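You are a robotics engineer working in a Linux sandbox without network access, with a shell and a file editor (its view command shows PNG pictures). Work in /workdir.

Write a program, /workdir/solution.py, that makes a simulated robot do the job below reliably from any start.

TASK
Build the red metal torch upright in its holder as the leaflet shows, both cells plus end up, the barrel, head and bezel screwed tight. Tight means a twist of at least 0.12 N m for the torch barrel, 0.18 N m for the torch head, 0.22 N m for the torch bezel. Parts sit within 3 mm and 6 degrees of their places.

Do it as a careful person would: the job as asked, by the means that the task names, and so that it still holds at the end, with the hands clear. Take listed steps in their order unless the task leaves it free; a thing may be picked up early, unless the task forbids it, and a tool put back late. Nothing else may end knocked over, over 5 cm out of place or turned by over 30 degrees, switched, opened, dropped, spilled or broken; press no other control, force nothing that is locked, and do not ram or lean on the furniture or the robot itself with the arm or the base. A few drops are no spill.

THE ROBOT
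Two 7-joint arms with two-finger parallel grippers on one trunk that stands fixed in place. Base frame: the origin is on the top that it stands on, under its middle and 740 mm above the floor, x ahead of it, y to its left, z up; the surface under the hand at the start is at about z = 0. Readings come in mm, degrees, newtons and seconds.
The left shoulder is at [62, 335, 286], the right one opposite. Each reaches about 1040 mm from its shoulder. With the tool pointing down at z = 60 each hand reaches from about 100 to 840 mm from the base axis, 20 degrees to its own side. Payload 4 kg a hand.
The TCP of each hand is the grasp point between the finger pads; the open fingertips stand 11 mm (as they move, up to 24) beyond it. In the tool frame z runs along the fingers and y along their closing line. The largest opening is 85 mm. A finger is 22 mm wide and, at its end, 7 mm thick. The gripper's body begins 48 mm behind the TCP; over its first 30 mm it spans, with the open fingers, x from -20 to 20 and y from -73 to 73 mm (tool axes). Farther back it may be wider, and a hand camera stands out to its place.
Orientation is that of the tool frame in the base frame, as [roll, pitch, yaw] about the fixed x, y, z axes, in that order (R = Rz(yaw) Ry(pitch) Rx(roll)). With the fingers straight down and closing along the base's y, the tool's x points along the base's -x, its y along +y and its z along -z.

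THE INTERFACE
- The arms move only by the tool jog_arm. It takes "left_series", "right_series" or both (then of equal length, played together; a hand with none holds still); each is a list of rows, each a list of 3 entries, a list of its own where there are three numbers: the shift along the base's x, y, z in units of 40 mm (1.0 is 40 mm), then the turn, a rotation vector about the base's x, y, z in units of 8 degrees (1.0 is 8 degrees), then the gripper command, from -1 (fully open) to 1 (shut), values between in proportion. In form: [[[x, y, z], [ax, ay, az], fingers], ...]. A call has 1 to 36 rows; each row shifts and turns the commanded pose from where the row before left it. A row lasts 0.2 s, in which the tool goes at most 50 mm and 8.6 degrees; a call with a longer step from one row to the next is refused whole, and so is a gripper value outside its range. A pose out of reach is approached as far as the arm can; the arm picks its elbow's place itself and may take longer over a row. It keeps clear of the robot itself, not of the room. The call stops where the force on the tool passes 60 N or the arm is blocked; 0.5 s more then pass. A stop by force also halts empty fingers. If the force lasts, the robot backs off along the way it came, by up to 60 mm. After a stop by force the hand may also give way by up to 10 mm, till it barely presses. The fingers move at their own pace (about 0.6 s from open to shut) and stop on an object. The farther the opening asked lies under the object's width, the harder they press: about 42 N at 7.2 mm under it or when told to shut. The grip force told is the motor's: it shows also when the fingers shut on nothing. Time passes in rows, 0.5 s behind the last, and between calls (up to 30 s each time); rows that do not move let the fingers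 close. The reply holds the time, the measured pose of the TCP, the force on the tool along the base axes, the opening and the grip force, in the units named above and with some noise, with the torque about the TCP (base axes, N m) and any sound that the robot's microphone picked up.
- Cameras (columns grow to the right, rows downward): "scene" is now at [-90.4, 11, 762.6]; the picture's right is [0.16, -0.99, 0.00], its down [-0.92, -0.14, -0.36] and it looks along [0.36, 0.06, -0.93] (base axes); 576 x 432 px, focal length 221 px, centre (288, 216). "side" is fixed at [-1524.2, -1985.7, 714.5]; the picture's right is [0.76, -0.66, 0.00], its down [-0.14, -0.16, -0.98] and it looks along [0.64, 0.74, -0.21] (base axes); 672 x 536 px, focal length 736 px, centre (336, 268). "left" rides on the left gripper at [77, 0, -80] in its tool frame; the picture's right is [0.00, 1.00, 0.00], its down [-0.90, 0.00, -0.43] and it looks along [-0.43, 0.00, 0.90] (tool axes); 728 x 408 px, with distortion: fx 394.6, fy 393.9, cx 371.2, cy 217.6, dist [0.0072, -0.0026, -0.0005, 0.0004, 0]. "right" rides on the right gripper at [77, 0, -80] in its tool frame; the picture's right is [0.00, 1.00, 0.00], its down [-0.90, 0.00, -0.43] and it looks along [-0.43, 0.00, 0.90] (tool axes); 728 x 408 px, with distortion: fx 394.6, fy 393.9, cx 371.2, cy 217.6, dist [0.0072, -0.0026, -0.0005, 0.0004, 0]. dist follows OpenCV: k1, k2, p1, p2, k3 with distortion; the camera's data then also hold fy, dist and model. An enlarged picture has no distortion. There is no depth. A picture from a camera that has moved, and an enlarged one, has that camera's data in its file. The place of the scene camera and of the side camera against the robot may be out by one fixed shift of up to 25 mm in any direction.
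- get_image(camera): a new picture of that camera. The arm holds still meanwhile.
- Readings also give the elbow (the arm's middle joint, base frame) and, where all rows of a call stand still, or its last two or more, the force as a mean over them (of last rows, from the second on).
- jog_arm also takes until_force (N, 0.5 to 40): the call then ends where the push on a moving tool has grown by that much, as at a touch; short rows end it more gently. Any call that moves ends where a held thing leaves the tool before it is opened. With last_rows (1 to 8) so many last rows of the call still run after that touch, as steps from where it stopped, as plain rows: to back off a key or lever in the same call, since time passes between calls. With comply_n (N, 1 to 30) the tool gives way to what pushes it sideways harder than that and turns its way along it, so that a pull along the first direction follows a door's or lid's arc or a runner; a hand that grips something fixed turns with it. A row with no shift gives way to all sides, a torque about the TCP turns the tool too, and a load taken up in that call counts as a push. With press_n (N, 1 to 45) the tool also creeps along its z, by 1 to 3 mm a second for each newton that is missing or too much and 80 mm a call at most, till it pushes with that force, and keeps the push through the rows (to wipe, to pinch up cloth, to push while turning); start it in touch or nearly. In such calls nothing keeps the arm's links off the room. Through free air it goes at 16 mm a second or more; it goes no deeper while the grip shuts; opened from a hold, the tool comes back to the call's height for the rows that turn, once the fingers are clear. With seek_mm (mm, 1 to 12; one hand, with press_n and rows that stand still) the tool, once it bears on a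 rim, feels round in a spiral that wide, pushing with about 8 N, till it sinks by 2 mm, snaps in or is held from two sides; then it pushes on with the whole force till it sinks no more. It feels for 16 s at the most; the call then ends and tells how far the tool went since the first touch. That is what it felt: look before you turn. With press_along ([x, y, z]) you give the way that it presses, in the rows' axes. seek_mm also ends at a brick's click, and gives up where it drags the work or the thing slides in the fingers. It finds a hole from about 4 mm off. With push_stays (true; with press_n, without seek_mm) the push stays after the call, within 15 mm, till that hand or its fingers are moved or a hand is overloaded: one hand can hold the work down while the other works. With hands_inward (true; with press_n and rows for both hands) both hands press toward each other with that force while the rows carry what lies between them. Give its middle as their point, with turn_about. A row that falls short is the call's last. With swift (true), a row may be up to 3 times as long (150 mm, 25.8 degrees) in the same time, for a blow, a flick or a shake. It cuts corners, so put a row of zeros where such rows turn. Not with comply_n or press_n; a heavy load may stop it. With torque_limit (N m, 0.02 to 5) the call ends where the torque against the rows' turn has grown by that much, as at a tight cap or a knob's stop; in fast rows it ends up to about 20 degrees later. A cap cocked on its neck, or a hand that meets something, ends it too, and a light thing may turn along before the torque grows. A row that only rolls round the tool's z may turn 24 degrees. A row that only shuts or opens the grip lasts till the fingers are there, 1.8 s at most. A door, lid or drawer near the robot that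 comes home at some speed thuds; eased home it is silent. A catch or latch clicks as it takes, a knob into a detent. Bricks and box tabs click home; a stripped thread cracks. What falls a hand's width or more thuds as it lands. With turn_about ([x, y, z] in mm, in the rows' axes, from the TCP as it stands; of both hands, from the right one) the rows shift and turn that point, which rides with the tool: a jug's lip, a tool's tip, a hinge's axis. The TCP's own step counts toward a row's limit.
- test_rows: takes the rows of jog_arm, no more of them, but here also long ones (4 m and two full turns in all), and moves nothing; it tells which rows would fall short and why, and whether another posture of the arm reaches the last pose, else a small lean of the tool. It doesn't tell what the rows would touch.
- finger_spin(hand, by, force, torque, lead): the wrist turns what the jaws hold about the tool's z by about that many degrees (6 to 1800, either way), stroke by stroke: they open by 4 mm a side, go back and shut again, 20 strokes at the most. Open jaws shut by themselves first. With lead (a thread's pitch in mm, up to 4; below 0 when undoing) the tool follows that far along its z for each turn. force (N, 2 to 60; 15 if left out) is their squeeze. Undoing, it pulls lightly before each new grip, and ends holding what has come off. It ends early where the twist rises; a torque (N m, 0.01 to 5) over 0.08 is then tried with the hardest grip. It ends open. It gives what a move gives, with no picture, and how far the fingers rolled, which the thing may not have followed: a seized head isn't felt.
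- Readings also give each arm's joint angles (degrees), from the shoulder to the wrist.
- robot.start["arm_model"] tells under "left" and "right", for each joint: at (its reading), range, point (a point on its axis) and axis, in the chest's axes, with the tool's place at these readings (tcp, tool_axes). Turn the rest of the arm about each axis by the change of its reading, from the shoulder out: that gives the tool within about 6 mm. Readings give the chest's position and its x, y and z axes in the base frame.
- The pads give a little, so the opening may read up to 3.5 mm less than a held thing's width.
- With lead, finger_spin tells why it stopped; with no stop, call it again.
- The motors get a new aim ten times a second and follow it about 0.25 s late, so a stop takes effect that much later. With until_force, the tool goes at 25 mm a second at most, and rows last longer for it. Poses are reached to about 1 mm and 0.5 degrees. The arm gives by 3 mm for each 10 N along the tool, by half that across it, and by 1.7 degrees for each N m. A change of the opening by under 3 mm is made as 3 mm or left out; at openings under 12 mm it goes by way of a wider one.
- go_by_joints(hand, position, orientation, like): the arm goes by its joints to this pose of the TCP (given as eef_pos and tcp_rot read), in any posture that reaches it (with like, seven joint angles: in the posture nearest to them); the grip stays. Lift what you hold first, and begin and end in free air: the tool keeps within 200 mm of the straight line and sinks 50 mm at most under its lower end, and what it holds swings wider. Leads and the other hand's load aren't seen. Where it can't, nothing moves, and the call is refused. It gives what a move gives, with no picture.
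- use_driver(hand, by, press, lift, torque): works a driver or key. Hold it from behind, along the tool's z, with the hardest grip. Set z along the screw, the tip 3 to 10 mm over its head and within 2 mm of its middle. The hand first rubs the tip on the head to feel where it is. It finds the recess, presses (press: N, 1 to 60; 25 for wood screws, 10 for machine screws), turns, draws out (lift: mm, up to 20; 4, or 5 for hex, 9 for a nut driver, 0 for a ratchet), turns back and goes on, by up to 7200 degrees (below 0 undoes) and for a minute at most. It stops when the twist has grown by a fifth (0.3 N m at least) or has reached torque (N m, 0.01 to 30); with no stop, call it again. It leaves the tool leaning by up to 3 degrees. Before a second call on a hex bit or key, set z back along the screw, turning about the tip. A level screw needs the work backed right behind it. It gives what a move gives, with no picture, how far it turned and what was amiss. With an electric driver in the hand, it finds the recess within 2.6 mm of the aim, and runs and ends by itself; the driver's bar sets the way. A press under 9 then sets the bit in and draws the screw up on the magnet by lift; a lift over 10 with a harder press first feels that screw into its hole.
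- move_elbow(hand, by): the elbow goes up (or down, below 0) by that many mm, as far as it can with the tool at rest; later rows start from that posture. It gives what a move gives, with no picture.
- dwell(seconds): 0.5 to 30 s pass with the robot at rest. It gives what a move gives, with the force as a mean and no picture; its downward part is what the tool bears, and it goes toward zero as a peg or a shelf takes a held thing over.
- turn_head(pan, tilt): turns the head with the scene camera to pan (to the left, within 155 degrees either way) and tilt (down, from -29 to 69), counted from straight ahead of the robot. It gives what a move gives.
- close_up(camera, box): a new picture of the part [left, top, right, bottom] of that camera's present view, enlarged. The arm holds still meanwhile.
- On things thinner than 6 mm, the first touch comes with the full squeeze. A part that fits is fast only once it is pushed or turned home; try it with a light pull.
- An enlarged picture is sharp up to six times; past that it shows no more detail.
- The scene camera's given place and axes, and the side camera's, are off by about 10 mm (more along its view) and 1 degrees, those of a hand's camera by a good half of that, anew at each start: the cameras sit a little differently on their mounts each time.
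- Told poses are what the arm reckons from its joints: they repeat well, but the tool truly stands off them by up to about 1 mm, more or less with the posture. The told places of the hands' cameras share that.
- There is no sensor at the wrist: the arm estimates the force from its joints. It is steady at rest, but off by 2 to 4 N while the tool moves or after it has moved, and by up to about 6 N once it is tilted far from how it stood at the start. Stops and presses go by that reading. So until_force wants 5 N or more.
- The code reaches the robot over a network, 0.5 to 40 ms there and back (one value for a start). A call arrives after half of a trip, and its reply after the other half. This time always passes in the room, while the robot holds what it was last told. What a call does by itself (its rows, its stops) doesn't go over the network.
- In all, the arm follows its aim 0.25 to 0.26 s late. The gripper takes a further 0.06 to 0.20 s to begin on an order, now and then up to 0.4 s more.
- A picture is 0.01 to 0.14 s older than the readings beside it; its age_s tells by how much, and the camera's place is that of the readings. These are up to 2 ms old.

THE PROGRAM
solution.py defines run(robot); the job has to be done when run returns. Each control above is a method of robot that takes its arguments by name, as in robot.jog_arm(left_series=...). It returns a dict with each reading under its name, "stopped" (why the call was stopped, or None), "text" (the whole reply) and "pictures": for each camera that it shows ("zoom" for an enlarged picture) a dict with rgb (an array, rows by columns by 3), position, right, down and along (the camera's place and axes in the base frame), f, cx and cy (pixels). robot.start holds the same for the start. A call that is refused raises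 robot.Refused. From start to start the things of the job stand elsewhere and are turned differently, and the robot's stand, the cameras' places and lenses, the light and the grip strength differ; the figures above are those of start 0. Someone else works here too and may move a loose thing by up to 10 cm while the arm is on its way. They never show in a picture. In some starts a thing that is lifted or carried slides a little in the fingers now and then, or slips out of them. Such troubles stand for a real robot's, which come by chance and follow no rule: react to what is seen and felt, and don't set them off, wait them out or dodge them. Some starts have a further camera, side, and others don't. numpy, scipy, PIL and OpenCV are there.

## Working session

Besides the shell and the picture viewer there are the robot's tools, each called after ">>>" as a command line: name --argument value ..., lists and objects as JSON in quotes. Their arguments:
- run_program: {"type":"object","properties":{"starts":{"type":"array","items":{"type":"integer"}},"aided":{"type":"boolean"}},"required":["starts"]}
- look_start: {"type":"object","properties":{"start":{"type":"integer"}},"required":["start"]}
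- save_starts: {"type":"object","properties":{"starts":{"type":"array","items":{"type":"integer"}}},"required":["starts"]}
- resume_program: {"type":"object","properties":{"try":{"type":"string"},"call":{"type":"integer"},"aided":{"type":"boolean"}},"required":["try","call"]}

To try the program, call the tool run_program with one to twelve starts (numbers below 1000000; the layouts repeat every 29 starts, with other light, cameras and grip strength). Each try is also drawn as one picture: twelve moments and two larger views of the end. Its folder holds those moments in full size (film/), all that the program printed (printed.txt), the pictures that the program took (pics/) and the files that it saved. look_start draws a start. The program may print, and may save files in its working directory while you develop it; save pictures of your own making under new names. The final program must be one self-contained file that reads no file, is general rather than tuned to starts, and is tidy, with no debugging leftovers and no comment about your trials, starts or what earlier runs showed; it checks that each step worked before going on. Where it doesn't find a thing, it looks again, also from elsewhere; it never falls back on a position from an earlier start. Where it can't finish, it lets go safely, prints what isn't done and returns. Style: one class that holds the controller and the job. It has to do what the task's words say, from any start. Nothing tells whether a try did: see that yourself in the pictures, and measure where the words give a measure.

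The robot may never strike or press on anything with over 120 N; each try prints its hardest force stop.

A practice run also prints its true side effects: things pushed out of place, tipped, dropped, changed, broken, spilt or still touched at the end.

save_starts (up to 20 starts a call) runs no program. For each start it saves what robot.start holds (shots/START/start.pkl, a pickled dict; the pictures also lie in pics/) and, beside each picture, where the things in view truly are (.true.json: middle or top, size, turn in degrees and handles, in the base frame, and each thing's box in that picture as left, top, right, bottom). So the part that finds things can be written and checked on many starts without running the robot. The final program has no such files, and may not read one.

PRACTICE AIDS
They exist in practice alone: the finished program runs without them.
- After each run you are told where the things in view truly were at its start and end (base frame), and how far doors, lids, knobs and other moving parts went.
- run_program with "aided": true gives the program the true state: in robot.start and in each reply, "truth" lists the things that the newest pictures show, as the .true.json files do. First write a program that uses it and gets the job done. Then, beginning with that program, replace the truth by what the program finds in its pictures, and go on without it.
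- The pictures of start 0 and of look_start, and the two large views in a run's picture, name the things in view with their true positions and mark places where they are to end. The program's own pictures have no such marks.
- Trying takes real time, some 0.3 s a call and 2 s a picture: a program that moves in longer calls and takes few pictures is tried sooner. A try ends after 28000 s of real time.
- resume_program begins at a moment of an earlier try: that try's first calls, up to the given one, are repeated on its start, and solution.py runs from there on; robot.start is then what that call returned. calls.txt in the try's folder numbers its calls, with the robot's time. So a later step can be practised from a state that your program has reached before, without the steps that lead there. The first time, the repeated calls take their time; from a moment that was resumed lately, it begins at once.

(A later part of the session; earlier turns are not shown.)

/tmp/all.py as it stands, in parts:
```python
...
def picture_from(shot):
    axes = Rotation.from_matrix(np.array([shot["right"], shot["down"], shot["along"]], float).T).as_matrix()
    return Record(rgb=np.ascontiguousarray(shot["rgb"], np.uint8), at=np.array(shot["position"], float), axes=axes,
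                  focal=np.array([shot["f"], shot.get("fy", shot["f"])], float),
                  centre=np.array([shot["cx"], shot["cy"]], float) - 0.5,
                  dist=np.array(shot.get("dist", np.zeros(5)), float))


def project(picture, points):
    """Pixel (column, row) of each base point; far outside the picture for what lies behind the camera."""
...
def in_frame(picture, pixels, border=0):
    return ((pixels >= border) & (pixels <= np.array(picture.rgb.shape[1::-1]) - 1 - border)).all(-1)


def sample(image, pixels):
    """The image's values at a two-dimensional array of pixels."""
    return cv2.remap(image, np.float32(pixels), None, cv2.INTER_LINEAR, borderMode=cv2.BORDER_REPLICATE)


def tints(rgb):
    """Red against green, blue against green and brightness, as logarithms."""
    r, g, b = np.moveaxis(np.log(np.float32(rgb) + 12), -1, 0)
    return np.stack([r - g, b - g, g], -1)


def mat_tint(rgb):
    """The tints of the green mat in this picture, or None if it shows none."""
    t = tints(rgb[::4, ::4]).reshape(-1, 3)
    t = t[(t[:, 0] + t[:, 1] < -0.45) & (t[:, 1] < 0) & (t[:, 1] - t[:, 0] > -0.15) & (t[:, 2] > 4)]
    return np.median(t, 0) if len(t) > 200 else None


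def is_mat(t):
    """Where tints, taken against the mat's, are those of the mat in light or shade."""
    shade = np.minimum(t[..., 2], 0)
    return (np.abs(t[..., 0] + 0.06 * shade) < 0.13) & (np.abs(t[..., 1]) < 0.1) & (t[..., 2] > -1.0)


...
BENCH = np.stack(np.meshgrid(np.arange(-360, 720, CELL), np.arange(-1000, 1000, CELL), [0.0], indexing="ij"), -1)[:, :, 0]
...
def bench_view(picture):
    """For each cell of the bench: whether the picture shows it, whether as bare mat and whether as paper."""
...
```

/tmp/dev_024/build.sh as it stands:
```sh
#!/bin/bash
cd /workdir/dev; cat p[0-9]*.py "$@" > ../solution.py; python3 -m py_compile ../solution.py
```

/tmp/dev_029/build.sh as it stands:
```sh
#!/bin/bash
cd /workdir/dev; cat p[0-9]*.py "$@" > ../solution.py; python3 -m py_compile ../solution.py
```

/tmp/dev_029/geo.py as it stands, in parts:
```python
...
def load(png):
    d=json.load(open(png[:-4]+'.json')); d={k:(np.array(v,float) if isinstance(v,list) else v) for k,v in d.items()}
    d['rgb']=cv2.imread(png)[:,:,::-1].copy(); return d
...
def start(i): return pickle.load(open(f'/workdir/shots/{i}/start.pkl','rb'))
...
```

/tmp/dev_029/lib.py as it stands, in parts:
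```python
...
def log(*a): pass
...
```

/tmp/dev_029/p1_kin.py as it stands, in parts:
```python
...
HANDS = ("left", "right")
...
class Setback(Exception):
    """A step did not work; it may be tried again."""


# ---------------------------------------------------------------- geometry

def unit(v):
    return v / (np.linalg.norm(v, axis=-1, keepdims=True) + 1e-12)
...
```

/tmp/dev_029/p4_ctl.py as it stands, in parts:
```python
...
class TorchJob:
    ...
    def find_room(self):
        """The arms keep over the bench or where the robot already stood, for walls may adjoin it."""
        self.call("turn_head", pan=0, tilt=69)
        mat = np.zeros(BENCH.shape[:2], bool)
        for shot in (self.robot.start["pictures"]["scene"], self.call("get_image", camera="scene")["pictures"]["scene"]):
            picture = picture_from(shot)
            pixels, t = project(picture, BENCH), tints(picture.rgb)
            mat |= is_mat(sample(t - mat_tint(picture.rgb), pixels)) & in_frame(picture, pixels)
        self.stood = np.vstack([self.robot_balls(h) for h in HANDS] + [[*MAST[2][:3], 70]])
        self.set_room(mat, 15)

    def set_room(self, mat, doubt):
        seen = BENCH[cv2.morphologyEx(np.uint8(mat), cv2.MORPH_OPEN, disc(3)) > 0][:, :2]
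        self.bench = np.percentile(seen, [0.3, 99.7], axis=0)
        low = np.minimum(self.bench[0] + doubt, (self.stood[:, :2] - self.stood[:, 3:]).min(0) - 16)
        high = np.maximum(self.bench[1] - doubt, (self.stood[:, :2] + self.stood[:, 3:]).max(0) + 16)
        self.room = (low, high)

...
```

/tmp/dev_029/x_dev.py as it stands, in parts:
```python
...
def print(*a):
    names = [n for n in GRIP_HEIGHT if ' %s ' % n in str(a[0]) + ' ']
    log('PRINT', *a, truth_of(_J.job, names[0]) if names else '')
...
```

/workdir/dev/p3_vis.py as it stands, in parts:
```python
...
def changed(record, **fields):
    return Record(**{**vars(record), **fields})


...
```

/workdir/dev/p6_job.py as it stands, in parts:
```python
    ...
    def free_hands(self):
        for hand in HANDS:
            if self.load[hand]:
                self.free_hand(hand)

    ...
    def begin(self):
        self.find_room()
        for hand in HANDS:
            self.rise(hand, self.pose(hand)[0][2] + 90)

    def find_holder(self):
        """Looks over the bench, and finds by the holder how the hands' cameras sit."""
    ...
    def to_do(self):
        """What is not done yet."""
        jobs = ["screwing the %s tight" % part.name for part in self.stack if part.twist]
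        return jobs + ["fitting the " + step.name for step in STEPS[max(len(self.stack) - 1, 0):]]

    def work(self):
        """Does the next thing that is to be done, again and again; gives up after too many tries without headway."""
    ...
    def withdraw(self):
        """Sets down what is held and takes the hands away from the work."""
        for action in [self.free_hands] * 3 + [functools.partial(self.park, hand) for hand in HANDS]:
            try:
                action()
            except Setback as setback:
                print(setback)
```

```bash
cd /workdir/dev; cat p6_job.py z_final.py; echo ------; cat x_dev.py x_run.py
```

```text
    # ------------------------------------------------------------ taking and putting

    def settle(self, hand, p, R):
        """Moves straight to the pose and corrects what is left."""
        for _ in range(3):
            if self.move(hand, p, R, 15):
                raise Setback("the %s hand was stopped on its way" % hand)
            at, frame = self.pose(hand)
            if np.linalg.norm(at - p) < 0.3 and Rotation.from_matrix(R @ frame.T).magnitude() < 0.004:
                return

    def lower(self, hand, height, force=6.0, step=1.0):
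        """Goes straight down till the TCP is at this height or the hand meets something; returns whether it did."""
        for again in range(4):
            before = self.pose(hand)[0][2]
            n = int(np.ceil((before - height) / step))
            if n < 1 or not self.jog(hand, [((height - before) / n * UP, np.zeros(3))] * n, until_force=force):
                return False
            if (again and before - self.pose(hand)[0][2] < 1.5) or (self.load[hand] and not self.holding(hand)):
                break
            step = min(step, 1.0)
        return True

    def rise(self, hand, height):
        """Goes straight up till the TCP is at this height."""
        for _ in range(3):
            p = self.pose(hand)[0]
            if p[2] > height - 1 or not self.move(hand, np.r_[p[:2], height], step=12):
                return

    def load_balls(self, hand):
        return filling(self.load[hand]) if self.load[hand] else None

    def holding(self, hand):
        return self.width(hand) > self.opening[hand] + 1.5

    def close_in(self, hand, thing, grip, way, touch):
        """Looks at the thing from this approach and brings the open fingers down round it; returns that pose."""
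        self.take_turn(hand)
        self.set_fingers(hand, way.opening)
        self.travel(hand, way.q)
        seen = self.measure(hand, thing, 10 if on_end(thing) else 4)
        self.look_round(self.snap(hand))
        if not convincing(seen):
            thing.studied = False
            raise Setback("the %s is not where it was" % thing.name)
        thing.at, thing.R = np.r_[seen.at[:2], thing.at[2]], seen.R
        places, frames = tool_poses(thing, grip, azimuths(thing, grip))
        k = np.argmax((frames * way.R).sum((1, 2)))
        if self.descent_room(hand, self.joints(hand)[None], places[[k]], frames[[k]], np.array([way.hover]),
                             way.opening, touch, None)[0] < -2:
            raise Setback("there is less room round the %s than it seemed" % thing.name)
        p, R = places[k], frames[k]
        self.settle(hand, p + way.hover * UP, R)
        seen = self.measure(hand, thing, 3)
        if not convincing(seen) or apart(seen, thing) > 3:
            thing.studied = False
            raise Setback("the %s has moved" % thing.name)
        if self.lower(hand, p[2], 8, 3) and self.pose(hand)[0][2] > p[2] + 2:
            self.rise(hand, p[2] + way.hover)
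            thing.studied = False
            raise Setback("the fingers met something on their way to the %s" % thing.name)
        self.settle(hand, p, R)
        return p, R

    def take(self, thing, plan):
        hand, way = plan.hand, plan.pick
        p, R = self.close_in(hand, thing, plan.grip, way, plan.beside)
        self.set_fingers(hand, grip_opening(thing.name))
        log('gripped', thing.name, rd(self, hand))
        if not WIDTH[thing.name] - 3.2 < self.width(hand) < across(thing) + 2:
            self.set_fingers(hand, way.opening)
            self.rise(hand, p[2] + way.hover)
            thing.studied = False
            raise Setback("the %s does not sit in the fingers as it should" % thing.name)
        self.forget(thing)
        self.load[hand] = changed(into_frame(p, R, thing), grip=plan.grip, width=self.width(hand), origin=thing)
        self.load[hand].image = self.view_load(hand, self.load[hand], 1.5)
        self.rise(hand, p[2] + way.hover)
        self.check_load(hand)

    def view_load(self, hand, expected, search):
        """The held part in the tool's frame as the camera shows it, sought that far from its expected pose."""
        p, R = self.pose(hand)
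        seen = out_of_frame(p, R, expected)
        picture = self.snap(hand, on_axis(seen, 0.7), min(span(seen.name), 60) + 8)
        for reach in (search, 0):
            seen = fit_edges(picture, seen, [1.5, 0.7, 1.5, 0.3, 1.5, 0.3], reach, R)
        keep(picture, [seen])
        seen = into_frame(p, R, seen)
        log('   in hand', seen.at - expected.at, Rotation.from_matrix(seen.R @ expected.R.T).as_rotvec(degrees=True), 'fit %.2f' % seen.fit, self.width(hand))
        return seen

    def slid(self, hand):
        """Whether the held part has slid in the fingers since it was gripped."""
        load = self.load[hand]
        seen = self.view_load(hand, load.image, 0)
        shift, sight = on_axis(seen, 1) - on_axis(load.image, 1), unit(on_axis(seen, 1) - self.lens[hand].at)
        return (abs(self.width(hand) - load.width) > 1.5 or seen.fit < 0.75 * load.image.fit
                or np.linalg.norm(np.cross(shift, sight)) > 2 or abs(shift @ sight) > 6)

    def check_load(self, hand):
        if not self.holding(hand):
            raise Setback("the %s has slipped out of the fingers" % self.load[hand].name)
        if self.slid(hand):
            raise Setback("the %s has slid in the fingers" % self.load[hand].name)

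    def aligned(self, hand, goal):
        """The tool pose nearest to the present one that has the held part at the goal."""
        R, local = self.pose(hand)[1], self.load[hand]
        spins = goal.R @ turns(UP, np.arange(0, 360, 60 if local.name == "cap" else 0.5)) @ local.R.T
        R = spins[np.argmax((spins * R).sum((1, 2)))]
        return goal.at - R @ local.at, R

    def let_go(self, hand, way, height):
        """Opens the fingers and rises to this height."""
        self.last_seen[self.load[hand].name] = on_axis(self.held(hand), 0.5)
        self.load[hand] = None
        self.set_fingers(hand, way.opening)
        self.rise(hand, height)

    def put_on_bench(self, hand, goal, ways, margin=6):
        """Sets the held part down by touch, from this margin above the goal."""
        way = ways[self.travel_to_any(hand, [way.q for way in ways])]
        if margin < 10:
            self.check_load(hand)
        p, R = self.aligned(hand, goal)
        self.settle(hand, p + max(way.hover, margin) * UP, R)
        self.lower(hand, p[2] + margin, 6, 3) or self.lower(hand, p[2] - 4)
        log('set down', goal.name, self.held(hand).at, rd(self, hand))
        if self.holding(hand):
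            self.things.insert(0, thing_at(goal.name, goal.at, goal.R))
        self.let_go(hand, way, p[2] + max(way.hover, 45))

    def aim(self, step, plan):
        """Brings the held part over the torch; returns that approach and the goal as the camera shows it from there."""
        hand, ways = plan.hand, plan.puts
        guide = next(part for part in self.stack if part.name == step.guide)
        for _ in range(3):
            way = ways[self.travel_to_any(hand, [way.q for way in ways])]
            self.check_load(hand)
            seen = self.measure(hand, guide, 3)
            if convincing(seen) and apart(seen, guide) < 4:
                return way, thing_at(step.name, np.r_[seen.at[:2], step.let_go], seen.R if step.name == "cap" else np.eye(3))
            ways = [other for other in ways if other.R[:, 1] @ way.R[:, 1] < 0.9] or ways
        self.doubt_top()
        raise Setback("the %s is not seen in its place" % guide.name)

    def put_in_place(self, step, plan):
        """Sets the held part on the torch and lets it go there; returns where it should then rest."""
        hand, (way, goal) = plan.hand, self.aim(step, plan)
        p, R = self.aligned(hand, goal)

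        def stuck(short):
            self.lower(hand, p[2] - 3)
            log('lowered', step.name, self.held(hand).at, rd(self, hand))
            return self.pose(hand)[0][2] > p[2] + short and self.holding(hand)

        try:
            self.settle(hand, p + way.hover * UP, R)
            self.check_load(hand)
            self.settle(hand, p + (way.hover - 8) * UP, R)
            if stuck(2.5):
                self.jog(hand, [(np.zeros(3), np.zeros(3))] * 3, press_n=8, seek_mm=3, press_along=[0, 0, -1])
                log('sought', note(_J.reply), self.held(hand).at, rd(self, hand))
                if stuck(12 if self.slid(hand) else 4.5):
                    raise Setback("the %s does not go into its place" % step.name)
            if step.name == "led":
                self.lower(hand, p[2] - 7, 12)
                log('pressed', self.held(hand).at, rd(self, hand))
        except Setback:
            self.rise(hand, p[2] + way.hover)
            raise
        self.let_go(hand, way, p[2] + way.hover)
        part = changed(goal, at=np.r_[goal.at[:2], step.rest], studied=False)
        self.things.insert(0, part)
        self.travel(hand, way.q)
        return part

    def press_level(self, part):
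        """Presses the high side of a part that is wedged askew in the torch, with an edge of the shut fingertips."""
        spot = changed(part, at=on_axis(part, 0.85) - 10 * unit(part.R[:, 2] * [1, 1, 0]), R=np.eye(3))
        for tilt, hand in ((tilt, hand) for tilt in (24, 12, 36, -24, 48) for hand in sorted(HANDS, key=self.parked)):
            edge = Record(tilt=tilt, pad=np.array([-11 * np.sign(tilt), 0, tip_length(0)]), height=0)
            ways = sorted(self.approaches(hand, edge, spot, [20], 0, self.stack + [part], False),
                          key=lambda way: way.cost + np.abs(way.q - self.joints(hand)).max() / 8)
            if ways:
                self.take_turn(hand)
                self.set_fingers(hand, 0)
                way = ways[self.travel_to_any(hand, [way.q for way in ways])]
                self.settle(hand, way.low + 10 * UP, way.R)
                self.lower(hand, way.low[2] - 10, 12)
                log('levelled', rd(self, hand), way.low, truth_of(self, part.name))
                self.rise(hand, way.low[2] + 35)
                part.studied = False
                return self.set_fingers(hand, 60)
        raise Setback("no hand has room to press the %s level" % part.name)

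    def free_hand(self, hand):
        """Sets down what the hand still holds, where there is room."""
        load, held = self.load[hand], self.held(hand)
        if not self.holding(hand):
            self.last_seen[load.name], self.load[hand] = on_axis(held, 0.5), None
            return
        places = sorted(self.free_places(held, span(load.name) + 20), key=lambda place: np.linalg.norm(place - held.at))
        goals = [resting(load.name, 0, 0, place) for place in places] + [load.origin]
        goals += [resting(load.name, 90, spin, place) for place in places for spin in range(0, 360, 45)]
        for goal in goals:
            ways = self.approaches(hand, load.grip, goal, [45], across(load.origin) + 7, [goal], False)
            if ways and apart(goal, self.holder) > 30:
                ways.sort(key=lambda way: way.cost + np.abs(way.q - self.joints(hand)).max() / 8)
                return self.put_on_bench(hand, goal, ways, 35)
        raise Setback("there is no room to set the %s down" % load.name)

    def free_hands(self):
        for hand in HANDS:
            if self.load[hand]:
                self.free_hand(hand)

    # ------------------------------------------------------------ screwing

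    def swing(self, hand, q, thing, sign, opening):
        """How far the hand can swing round the upright thing from each posture, against the clock if sign is 1."""
        arm, angle = self.arms[hand], np.zeros(len(q))
        p, R, _, _ = forward(arm, np.nan_to_num(q))
        for turn in turns(UP, sign * np.arange(10, 130, 10)):
            onward = follow(arm, q, thing.at + (p - thing.at) @ turn.T, turn @ R)
            clear = (self.clearance(hand, onward, opening, self.stack) > 0) & (np.abs(onward - q).max(1) < 25)
            q, angle = np.where(clear[:, None], onward, np.nan), angle + 10 * clear
        return angle

    def plan_strokes(self, thing):
        """The hand, grip and approach that leave most room to turn the thing."""
        plans, opening = [], WIDTH[thing.name] + 9
        for grip in turning_grips(thing.name):
            for hand in HANDS if not plans or grip.cost < min(plan.cost for plan in plans) else ():
                ways = self.approaches(hand, grip, thing, [30], opening, self.stack[::-1])
                if ways:
                    q, low, R = (np.array([getattr(way, field) for way in ways]) for field in ("q", "low", "R"))
                    q = follow(self.arms[hand], q, low, R, 6)
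                    room = np.minimum(sum(self.swing(hand, q, thing, sign, opening) for sign in (1, -1)), 180)
                    plans += [Record(hand=hand, grip=grip, way=way, room=angle, cost=grip.cost + way.cost + 6000 / angle - 33
                                     + np.abs(way.q - self.joints(hand)).max() / 12)
                              for way, angle in zip(ways, room) if angle >= 20]
        if not plans:
            raise Setback("no hand has room to turn the %s" % thing.name)
        return min(plans, key=lambda plan: plan.cost)

    def turn_round(self, hand, thing, angle, lead=0.0, **options):
        """Turns the hand about the thing's axis, against the clock for a positive angle; returns how far it came."""
        (p, R), n = self.pose(hand), int(np.ceil(abs(angle) / 8))
        self.jog(hand, [(lead * angle / 360 / n * UP, angle / n * UP)] * n if n else [],
                 turn_about=((thing.at - p) * [1, 1, 0]).tolist(), **options)
        return Rotation.from_matrix(self.pose(hand)[1] @ R.T).as_rotvec(degrees=True)[2]

    def stroke(self, plan, part, offset, R, angle, twist):
        """Turns the part on by up to this angle, gripped as at this offset and turn; returns whether the twist ended it."""
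        hand, opening = plan.hand, plan.way.opening
        back, ahead = (self.swing(hand, self.joints(hand)[None], part, sign, opening)[0] for sign in (1, -1))
        if back + ahead < 20:
            raise Setback("the arm has no room left to turn the %s" % part.name)
        angle = min(back + ahead, angle)
        self.turn_round(hand, part, min(back, max(angle - min(ahead, 120 if part.turned else 60), 0)))
        frames = turns(UP, np.arange(360)) @ R
        turn = frames[np.argmax((frames * self.pose(hand)[1]).sum((1, 2)))] @ R.T
        self.settle(hand, part.at + turn @ offset, turn @ R)
        self.set_fingers(hand, 0)
        shut = rd(self, hand)  # dev
        if abs(self.width(hand) - WIDTH[part.name]) > 3.2:
            raise Setback("the %s does not sit in the fingers as it should" % part.name)
        before = min(part.turned, THREAD)
        part.turned -= self.turn_round(hand, part, -angle, LEAD * (before < THREAD), torque_limit=twist)
        part.at = part.at - (min(part.turned, THREAD) - before) * LEAD / 360 * UP
        stiff = "torque" in (self.state["stopped"] or "")
        held = rd(self, hand), self.state['stopped']  # dev
        self.set_fingers(hand, opening)
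        log('stroke', back, angle, part.turned, stiff, shut[-14:], held, 'REL', thread_truth(self, part))
        return stiff

    def screw(self, part):
        """Turns the part down its thread till a twist well over what makes it tight has twice stopped the hand.

        Firm strokes with fresh grips then draw it up as far as the pads will take it."""
        plan = self.plan_strokes(part)
        log('strokes', plan.hand, plan.grip.tilt, plan.room, plan.cost, 'REL', thread_truth(self, part))
        try:
            p, R = self.close_in(plan.hand, part, plan.grip, plan.way, self.stack)
        except Setback:
            self.doubt_top()
            raise
        stroke = functools.partial(self.stroke, plan, part, p - part.at, R)
        ends, limit = [], max(part.turned, THREAD) + 240
        try:
            while sum(ends[-3:]) < (2 if part.turned > THREAD + 15 else 3):
                if part.turned > limit:
                    raise Setback("the %s does not get tight" % part.name)
                left = THREAD - 10 - part.turned
                ends.append(stroke(np.clip(left, 40, 120), part.twist + (0.3 if left > 30 else 0.2)))
            for _ in range(5):
                stroke(50, FIRM)
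        finally:
            self.set_fingers(plan.hand, plan.way.opening)
            self.rise(plan.hand, p[2] + plan.way.hover)
        self.travel(plan.hand, plan.way.q)
        rest = next(step.rest for step in STEPS if step.name == part.name)
        home = self.seat(part, rest - THREAD * LEAD / 360)
        seen = self.measure(plan.hand, part, 1.5, (1, 3, 3))
        log('home?', seen.at - home.at, lean_of(seen))
        if not (convincing(seen) and sits_at(seen, home)):
            seen = self.study(part, 6)
            if not (convincing(seen) and sits_at(seen, home)):
                raise Setback("the %s is tight but not seen down in its place" % part.name)
        part.at, part.twist = home.at, 0

    # ------------------------------------------------------------ the job

    def seat(self, step, height):
        return thing_at(step.name, self.holder.at + height * UP, self.holder.R)

    def doubt_top(self):
        """Counts the top part of the torch as loose again, to be studied, unless it is screwed on."""
        if self.stack[-1] is not self.holder and not self.stack[-1].turned:
            self.stack.pop().studied = False

    def make_room(self, thing):
        """Clears a loose part that stands near this one or near the holder out of the way."""
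        def gap(other):
            return min(apart(other, thing), apart(other, self.holder))

        near = [other for name in GRIP_HEIGHT for other in self.loose_parts(name) if other is not thing]
        for other in sorted((other for other in near if gap(other) < 130), key=gap):
            if not self.confirm(other):
                return
            places = [resting(other.name, 0, 0, place) for place in self.free_places(other, RADIUS[other.name] + 25)]
            plan = self.plan_carry(other, [place for place in places if gap(place) > 130])
            if plan:
                self.take(other, plan)
                return self.put_on_bench(plan.hand, plan.goal, plan.puts)
        thing.studied = False
        raise Setback("no hand can take the %s to its place" % thing.name)

    def advance(self, step):
        """Brings the step's part one move nearer to its place, and adds it to the torch once it is seen there."""
        thing, seat = self.find(step), self.seat(step, step.let_go)
        if not sits_at(thing, self.seat(step, step.rest)):
            if step.name == "led" and apart(thing, seat) < 4 and abs(thing.at[2] - seat.at[2]) < 3.5 and upright(thing):
                return self.press_level(thing)
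            plan = self.plan_carry(thing, [seat], self.stack) if upright(thing) else None
            plan = plan or self.plan_halfway(thing, seat, self.stack)
            if plan is None:
                return self.make_room(thing)
            log('plan', step.name, plan.hand, plan.grip.tilt, plan.grip.height, plan.cost, 'seat' if plan.goal is seat else plan.goal.at)
            self.take(thing, plan)
            if plan.goal is not seat:
                return self.put_on_bench(plan.hand, plan.goal, plan.puts)
            thing = self.put_in_place(step, plan)
            seen = self.measure(plan.hand, thing, 1.5, (1, 3, 3))
            log('in place?', step.name, seen.at - thing.at, truth_of(self, step.name))
            if not (convincing(seen) and sits_at(seen, thing)):
                if step.name == "cell" and not convincing(seen) and len(self.loose_parts("cell")) > 1:
                    self.forget(thing)
                return
        thing.at, thing.R = self.holder.at + step.rest * UP, self.holder.R
        thing.twist, thing.turned = step.twist, 0
        self.stack.append(thing)

    def begin(self):
        self.find_room()
        for hand in HANDS:
            self.rise(hand, self.pose(hand)[0][2] + 90)

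    def find_holder(self):
        """Looks over the bench, and finds by the holder how the hands' cameras sit."""
        self.survey()
        self.take_stock()
        if not self.named("holder"):
            raise Setback("the holder is nowhere to be seen")
        holder = self.named("holder")[0]
        for hand in HANDS[::-1]:
            self.calibrate(hand, holder)
            log('calibrated', hand, self.correction[hand], holder.at)
        self.take_stock()
        self.holder = changed(holder, twist=0, turned=0)
        self.things = [thing for thing in self.things if thing.name != "holder"] + [self.holder]
        self.stack = [self.holder]

    def to_do(self):
        """What is not done yet."""
        jobs = ["screwing the %s tight" % part.name for part in self.stack if part.twist]
        return jobs + ["fitting the " + step.name for step in STEPS[max(len(self.stack) - 1, 0):]]

    def work(self):
        """Does the next thing that is to be done, again and again; gives up after too many tries without headway."""
        tries, best = 0, -1
        while self.to_do() and tries < TRIES:
            try:
                self.free_hands()
                if not self.stack:
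                    self.find_holder()
                elif self.stack[-1].twist:
                    self.screw(self.stack[-1])
                else:
                    self.advance(STEPS[len(self.stack) - 1])
            except Setback as setback:
                print(setback)
                self.setbacks += 1
            tries, headway = tries + 1, sum(1 + (not part.twist) + min(part.turned / THREAD, 1) for part in self.stack)
            if headway > best:
                tries, best, self.setbacks = 0, headway, 0
            checkpoint(self, '%d' % _J.calls)

    def withdraw(self):
        """Sets down what is held and takes the hands away from the work."""
        for action in [self.free_hands] * 3 + [functools.partial(self.park, hand) for hand in HANDS]:
            try:
                action()
            except Setback as setback:
                print(setback)


def run(robot):
    job = TorchJob(robot)
    job.begin()
    job.work()
    job.withdraw()
    print("Not done: " + ", ".join(job.to_do()) if job.to_do() else "The torch is built.")
------


# ---- dev hooks
import pickle as _pk, time as _tm, traceback as _tb, zlib as _zl, base64 as _b64
np.set_printoptions(precision=2, suppress=True, linewidth=170)
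_LOG = open('log.txt', 'w'); _J = Record(job=None, calls=0, kept=0)
def log(*a):
    _LOG.write('[%d %.0f] ' % (_J.calls, _J.job.state['clock'] if _J.job else 0) + ' '.join(('%.2f' % x if isinstance(x, float) else str(x)) for x in a) + '\n'); _LOG.flush()
_print = print
def print(*a):
    names = [n for n in GRIP_HEIGHT if ' %s ' % n in str(a[0]) + ' ']
    log('PRINT', *a, truth_of(_J.job, names[0]) if names else '')
def dump(name, obj):
    _pk.dump(obj, open(name + '.pkl', 'wb'))
def keep(picture, things, tag=()):
    _J.kept += 1
    dump('k%03d' % _J.kept, (picture, things, _J.calls, tag))
_call = TorchJob.call
def _counted(self, control, **a):
    _J.job = self; _J.calls += 1
    r = _call(self, control, **a); _J.reply = r
    if 'truth' in r: _J.truth = r['truth']
    odd = [l for l in r['text'].split('\n') if ('sound' in l or 'heard' in l or ('stopped' in l and 'as much as was asked' not in l))]
    if odd: log('!!', control, odd)
    return r
TorchJob.call = _counted
def checkpoint(j, label, **extra):
    d = {k: v for k, v in vars(j).items() if k not in ('robot', 'views', 'last')}
    if j.bulk is None: return
    d['bulk'] = j.bulk <= -CELL; d['state'] = {k: v for k, v in j.state.items() if k != 'pictures'}
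    d['lens'] = {h: changed(l, rgb=0 * l.rgb) for h, l in j.lens.items()}
    open('cp_%s.txt' % label, 'w').write('CHECKPOINT = %r\n' % _b64.b64encode(_zl.compress(_pk.dumps((d, extra, _J.calls)))))
    log('checkpoint', label)
def restore(robot):
    d, extra, _J.calls = _pk.loads(_zl.decompress(_b64.b64decode(CHECKPOINT)))
    j = TorchJob.__new__(TorchJob); vars(j).update(d); j.robot = robot; j.views = []; _J.job = j
    j.bulk = np.float32(ndimage.distance_transform_edt(~j.bulk, (CELL, CELL, 2 * CELL))) - CELL
    return j, Record(**extra)
SHORT={'barrel peg':'peg','led holder':'led','round cell':'cell','round lens':'lens','tail cap':'cap','torch barrel':'barrel','torch bezel':'bezel','torch head':'head','wide reflector':'reflector','holder':'holder'}
def from_truth(t):
    n=SHORT[t['name']]; c=np.array(t['centre'],float); R=turns(UP,t.get('yaw',0)+(30 if n=='cap' else 0))
    if t.get('tilt',0)>45:
        R=R@turns([0,1,0],t['tilt']); return Record(name=n,at=c-HEIGHT[n]/2*R[:,2],R=R)
    return Record(name=n,at=c*[1,1,0]+UP*t['foot_top_z'][0],R=R)
def rd(j, h):
    s = j.state
    return 'p %s F %s T %s w %.1f g %.1f' % (np.array(s[h + '_eef_pos']), np.array(s[h + '_wrist_force']), np.array(s[h + '_ft_torque']), s[h + '_grip_width'], s[h + '_grasp_force'])
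def note(r):
    return r['stopped'], [l for l in r['text'].split('\n') if not l.startswith(('left_', 'right_', 'chest', 'head', 'clock'))]
def truth_of(j, name):
    if 'truth' not in j.robot.start: return ''
    j.call('get_image', camera='scene')
    return [(t['centre'][:2], t['foot_top_z'][0], t['yaw'], t['tilt']) for t in _J.truth if SHORT.get(t['name']) == name]
def stack_truth(j):
    if 'truth' not in j.robot.start or j.stack[-1].turned < 940: return ''
    j.call('get_image', camera='scene')
    return [(SHORT[t['name']], t['foot_top_z'][0], t['yaw'], t['tilt']) for t in _J.truth if SHORT.get(t['name']) in ('cap', 'barrel', 'head', 'bezel') and t['foot_top_z'][0] > 5]

def thread_truth(j, part):
    if 'truth' not in j.robot.start or 0 < part.turned < 1030: return ''
    j.call('get_image', camera='scene')
    T = {SHORT[t['name']]: t['yaw'] for t in _J.truth if SHORT.get(t['name']) in ('cap', 'barrel', 'head', 'bezel') and t['foot_top_z'][0] > 5}
    first = vars(_J).setdefault('first', {}); out = []
    for a, b in (('barrel', 'cap'), ('head', 'barrel'), ('bezel', 'head')):
        if a in T and b in T:
            if a == part.name and not part.turned: first[a] = T[a] - T[b]
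            if a in first: out.append('%+d' % ((first[a] - T[a] + T[b] + 180) % 360 - 180))
    return '/'.join(out)
def run(robot):
    try:
        if 'CHECKPOINT' in globals():
            j = restore(robot)[0]
        else:
            j = TorchJob(robot); j.begin()
        j.work(); j.withdraw()
        _print("Not done: " + ", ".join(j.to_do()) if j.to_do() else "The torch is built."); log('END', j.to_do())
    except Exception:
        log(_tb.format_exc())
```

```bash
cd /workdir/dev; python3 - <<'E'
import re
s=open('p6_job.py').read()
s=s.replace('''                self.free_hands()
                if not self.stack:
                    self.find_holder()
''','''                self.free_hands()
                if self.room is None:
                    self.begin()
                elif not self.stack:
                    self.find_holder()
''')
s=s.replace('''            except Setback as setback:
                print(setback)
                self.setbacks += 1
''','''            except FAULTS as setback:
                print(setback)
                if not isinstance(setback, Setback): log(_tb.format_exc())  # dev
                self.setbacks += 1
''')
s=s.replace('''                action()
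            except Setback as setback:
''','''                action()
            except FAULTS as setback:
''')
s=s.replace('''        for action in [self.free_hands] * 3 + [functools.partial(self.park, hand) for hand in HANDS]:
''','''        for action in [self.free_hands] * 3 + [functools.partial(self.park, hand) for hand in HANDS if self.room]:
''')
open('p6_job.py','w').write(s)
s=open('p1_kin.py').read()
s=s.replace('''    """A step did not work; it may be tried again."""
''','''    """A step did not work; it may be tried again."""


# A fit or a search that breaks down on a poor picture counts as a setback too.
FAULTS = (Setback, ValueError, IndexError, cv2.error)
''')
open('p1_kin.py','w').write(s)
s=open('p4_ctl.py').read()
s=s.replace('''            picture = picture_from(shot)
            pixels, t = project(picture, BENCH), tints(picture.rgb)
            mat |= is_mat(sample(t - mat_tint(picture.rgb), pixels)) & in_frame(picture, pixels)
''','''            mat |= bench_view(changed(picture_from(shot), screens=np.zeros((0, 4))))[1]
''')
s=s.replace('''[:, :2]
        self.bench = np.percentile(seen''','''[:, :2]
        if not len(seen):
            raise Setback("the bench is not seen")
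        self.bench = np.percentile(seen''')
open('p4_ctl.py','w').write(s)
open('z_final.py','w').write('''

def run(robot):
    job = TorchJob(robot)
    try:
        job.work()
    finally:
        job.withdraw()
        print("Not done: " + ", ".join(job.to_do()) if job.to_do() else "The torch is built.")
''')
s=open('x_run.py').read()
s=s.replace("j = TorchJob(robot); j.begin()","j = TorchJob(robot)")
open('x_run.py','w').write(s)
E
grep -n "FAULTS\|class Setback" p*.py; sed -n '/def find_room/,/def lookouts/p' p4_ctl.py; cat lib.py | head -60; ls ../shots | wc -l
```

```text
p1_kin.py:6:class Setback(Exception):
p1_kin.py:11:FAULTS = (Setback, ValueError, IndexError, cv2.error)
p6_job.py:406:            except FAULTS as setback:
p6_job.py:420:            except FAULTS as setback:
    def find_room(self):
        """The arms keep over the bench or where the robot already stood, for walls may adjoin it."""
        self.call("turn_head", pan=0, tilt=69)
        mat = np.zeros(BENCH.shape[:2], bool)
        for shot in (self.robot.start["pictures"]["scene"], self.call("get_image", camera="scene")["pictures"]["scene"]):
            mat |= bench_view(changed(picture_from(shot), screens=np.zeros((0, 4))))[1]
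        self.stood = np.vstack([self.robot_balls(h) for h in HANDS] + [[*MAST[2][:3], 70]])
        self.set_room(mat, 15)

    def set_room(self, mat, doubt):
        seen = BENCH[cv2.morphologyEx(np.uint8(mat), cv2.MORPH_OPEN, disc(3)) > 0][:, :2]
        if not len(seen):
            raise Setback("the bench is not seen")
        self.bench = np.percentile(seen, [0.3, 99.7], axis=0)
        low = np.minimum(self.bench[0] + doubt, (self.stood[:, :2] - self.stood[:, 3:]).min(0) - 16)
        high = np.maximum(self.bench[1] - doubt, (self.stood[:, :2] + self.stood[:, 3:]).max(0) + 16)
        self.room = (low, high)

    def lookouts(self, hand, heights=(430, 520), count=500):
import glob, pickle, sys, time
open('/tmp/all.py','w').write(''.join(open(f).read() for f in sorted(glob.glob('/workdir/dev/p[0-9]*.py'))))
exec(compile(open('/tmp/all.py').read(),'/tmp/all.py','exec'))
sys.path.insert(0,'/workdir/dev'); import geo, os
if os.path.exists('/tmp/a.png'): os.remove('/tmp/a.png')
def log(*a): pass
def keep(*a): pass
np.set_printoptions(precision=2, suppress=True, linewidth=170)
def corrected(told,c): return Record(**{**vars(told),'told':told,'at':told.at+told.axes@c[:3],'axes':told.axes@Rotation.from_rotvec(c[3:],degrees=True).as_matrix()})
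def recorrect(p,c):
    q=Record(**vars(p)); k=corrected(p.told,np.array(c,float)); q.at=k.at;q.axes=k.axes; return q
def back(p,uv,z):
    d=np.c_[(uv-p.centre)/p.focal,np.ones(len(uv))]@p.axes.T
    return p.at+d*((z-p.at[2])/d[:,2:])
def hcat(ims,f,cols=None):
    cols=cols or len(ims); H=max(i.shape[0] for i in ims);W=max(i.shape[1] for i in ims)
    ims=[np.pad(i,((0,H-i.shape[0]+2),(0,W-i.shape[1]+2),(0,0))) for i in ims]
    while len(ims)%cols: ims.append(ims[0]*0)
    cv2.imwrite(f,np.vstack([np.hstack(ims[k:k+cols]) for k in range(0,len(ims),cols)])[:,:,::-1])
def plane(p,O,U,V,ur,vr,s,g=5,gamma=.6):
    O,U,V=map(lambda a:np.array(a,float),(O,U,V))
    u,v=np.meshgrid(np.arange(ur[0],ur[1],s),np.arange(vr[1],vr[0],-s))
    im=sample(p.rgb,project(p,O+u[...,None]*U+v[...,None]*V))
    im=(255*(im/255.)**gamma).astype(np.uint8); ov=im.copy()
    for a in np.arange(np.ceil(ur[0]/g)*g,ur[1],g): x=int(round((a-ur[0])/s)); cv2.line(ov,(x,0),(x,im.shape[0]),(255,0,255),1)
    for a in np.arange(np.ceil(vr[0]/g)*g,vr[1],g): y=int(round((vr[1]-a)/s)); cv2.line(ov,(0,y),(im.shape[1],y),(255,0,255),1)
    im=cv2.addWeighted(im,.7,ov,.3,0)
    for a in np.arange(np.ceil(ur[0]/g/2)*g*2,ur[1],g*2): cv2.putText(im,'%d'%a,(int((a-ur[0])/s)-8,10),0,.35,(255,255,0))
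    for a in np.arange(np.ceil(vr[0]/g/2)*g*2,vr[1],g*2): cv2.putText(im,'%d'%a,(0,int((vr[1]-a)/s)+3),0,.35,(255,255,0))
    return im
SHORT={'barrel peg':'peg','led holder':'led','round cell':'cell','round lens':'lens','tail cap':'cap','torch barrel':'barrel','torch bezel':'bezel','torch head':'head','wide reflector':'reflector','holder':'holder'}
def from_truth(t,name=None):
    n=SHORT[name or t['name']]; c=np.array(t['centre'],float); R=turns(UP,t.get('yaw',0)+(30 if n=='cap' else 0))
    R2=R@turns([0,1,0],t.get('tilt',0))
    if t.get('tilt',0)>45: return Record(name=n,at=c-HEIGHT[n]/2*R2[:,2],R=R2)
    return Record(name=n,at=c*[1,1,0]+(UP*8 if n=='barrel' else 0),R=R)
def overlay(p,things,crop=True,size=400,others=()):
    im=(255*(p.rgb/255.)**.7).astype(np.uint8); U=[]
    for t in things:
        P,_=edges(t,p,others); uv=project(p,P@t.R.T+t.at); U.append(uv)
    if crop:
        uv=np.vstack(U); c=(uv.max(0)+uv.min(0))/2; s=size/((uv.max(0)-uv.min(0)).max()*1.25)
        im=cv2.warpAffine(im,np.c_[s*np.eye(2),size/2-s*c],(size,size),flags=cv2.INTER_CUBIC); U=[s*(u-c)+size/2 for u in U]
    for uv in U:
        for u,v in uv: cv2.circle(im,(int(u*16),int(v*16)),14,(255,0,255),-1,cv2.LINE_AA,4)
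    if things and hasattr(things[0],'fit'): cv2.putText(im,'%s %.2f'%(things[0].name,things[0].fit),(3,14),0,.5,(255,255,0))
    return im
DATA={9:'008_start9',14:'007_start14',8:'007_start8',2:'007_start2',**{s:'010_start%d'%s for s in (0,3,11,15,17,21,23,27)}}
def views(s):
    v=pickle.load(open(f'/workdir/runs/{DATA[s]}/views.pkl','rb')); return v if isinstance(v,list) else v[0]
def true_things(s):
    T=[from_truth(t) for t in geo.truth(s) if t['name'] in SHORT]
    sh={8:400,17:600,27:300,15:50,12:400,26:400}
    return T
HOLDER={9:(175,-20),14:(175,-320),8:(175,380),2:(175,-20),0:(175,-20),3:(175,-20),11:(175,-20),15:(175,30),17:(175,580),21:(125,20),23:(175,-320),27:(175,280)}
def true_things(s):
    return [from_truth(t) for t in geo.truth(s) if t['name'] in SHORT]+[thing_at('holder',(*HOLDER[s],0))]
def show(p,found):
    im=p.rgb.copy()
    for t in found:
29
```

```bash
cd /workdir/dev; cat > /tmp/t1.py <<'E'
exec(open('/workdir/dev/lib.py').read())
for s in range(0,29,2):
    st=pickle.load(open(f'/workdir/shots/{s}/start.pkl','rb'))
    p=picture_from(st['pictures']['scene'])
    a=bench_view(changed(p,screens=np.zeros((0,4))))[1]
    px=project(p,BENCH); b=is_mat(sample(tints(p.rgb)-mat_tint(p.rgb),px))&in_frame(p,px)
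    print(s,a.sum(),b.sum(),(a!=b).sum())
E
python3 /tmp/t1.py; ./build.sh x_dev.py x_run.py; cp -r /workdir/dev /tmp/dev_032
```

```text
0 29837 29980 143
2 31461 31461 0
4 33489 33638 149
6 33051 33370 319
8 24534 24701 167
10 32203 32306 103
12 26402 26446 44
14 27347 27456 109
16 33525 33662 137
18 32010 32010 0
20 32166 32384 218
22 30853 31032 179
24 33762 33762 0
26 27090 27215 125
28 26823 26910 87
```

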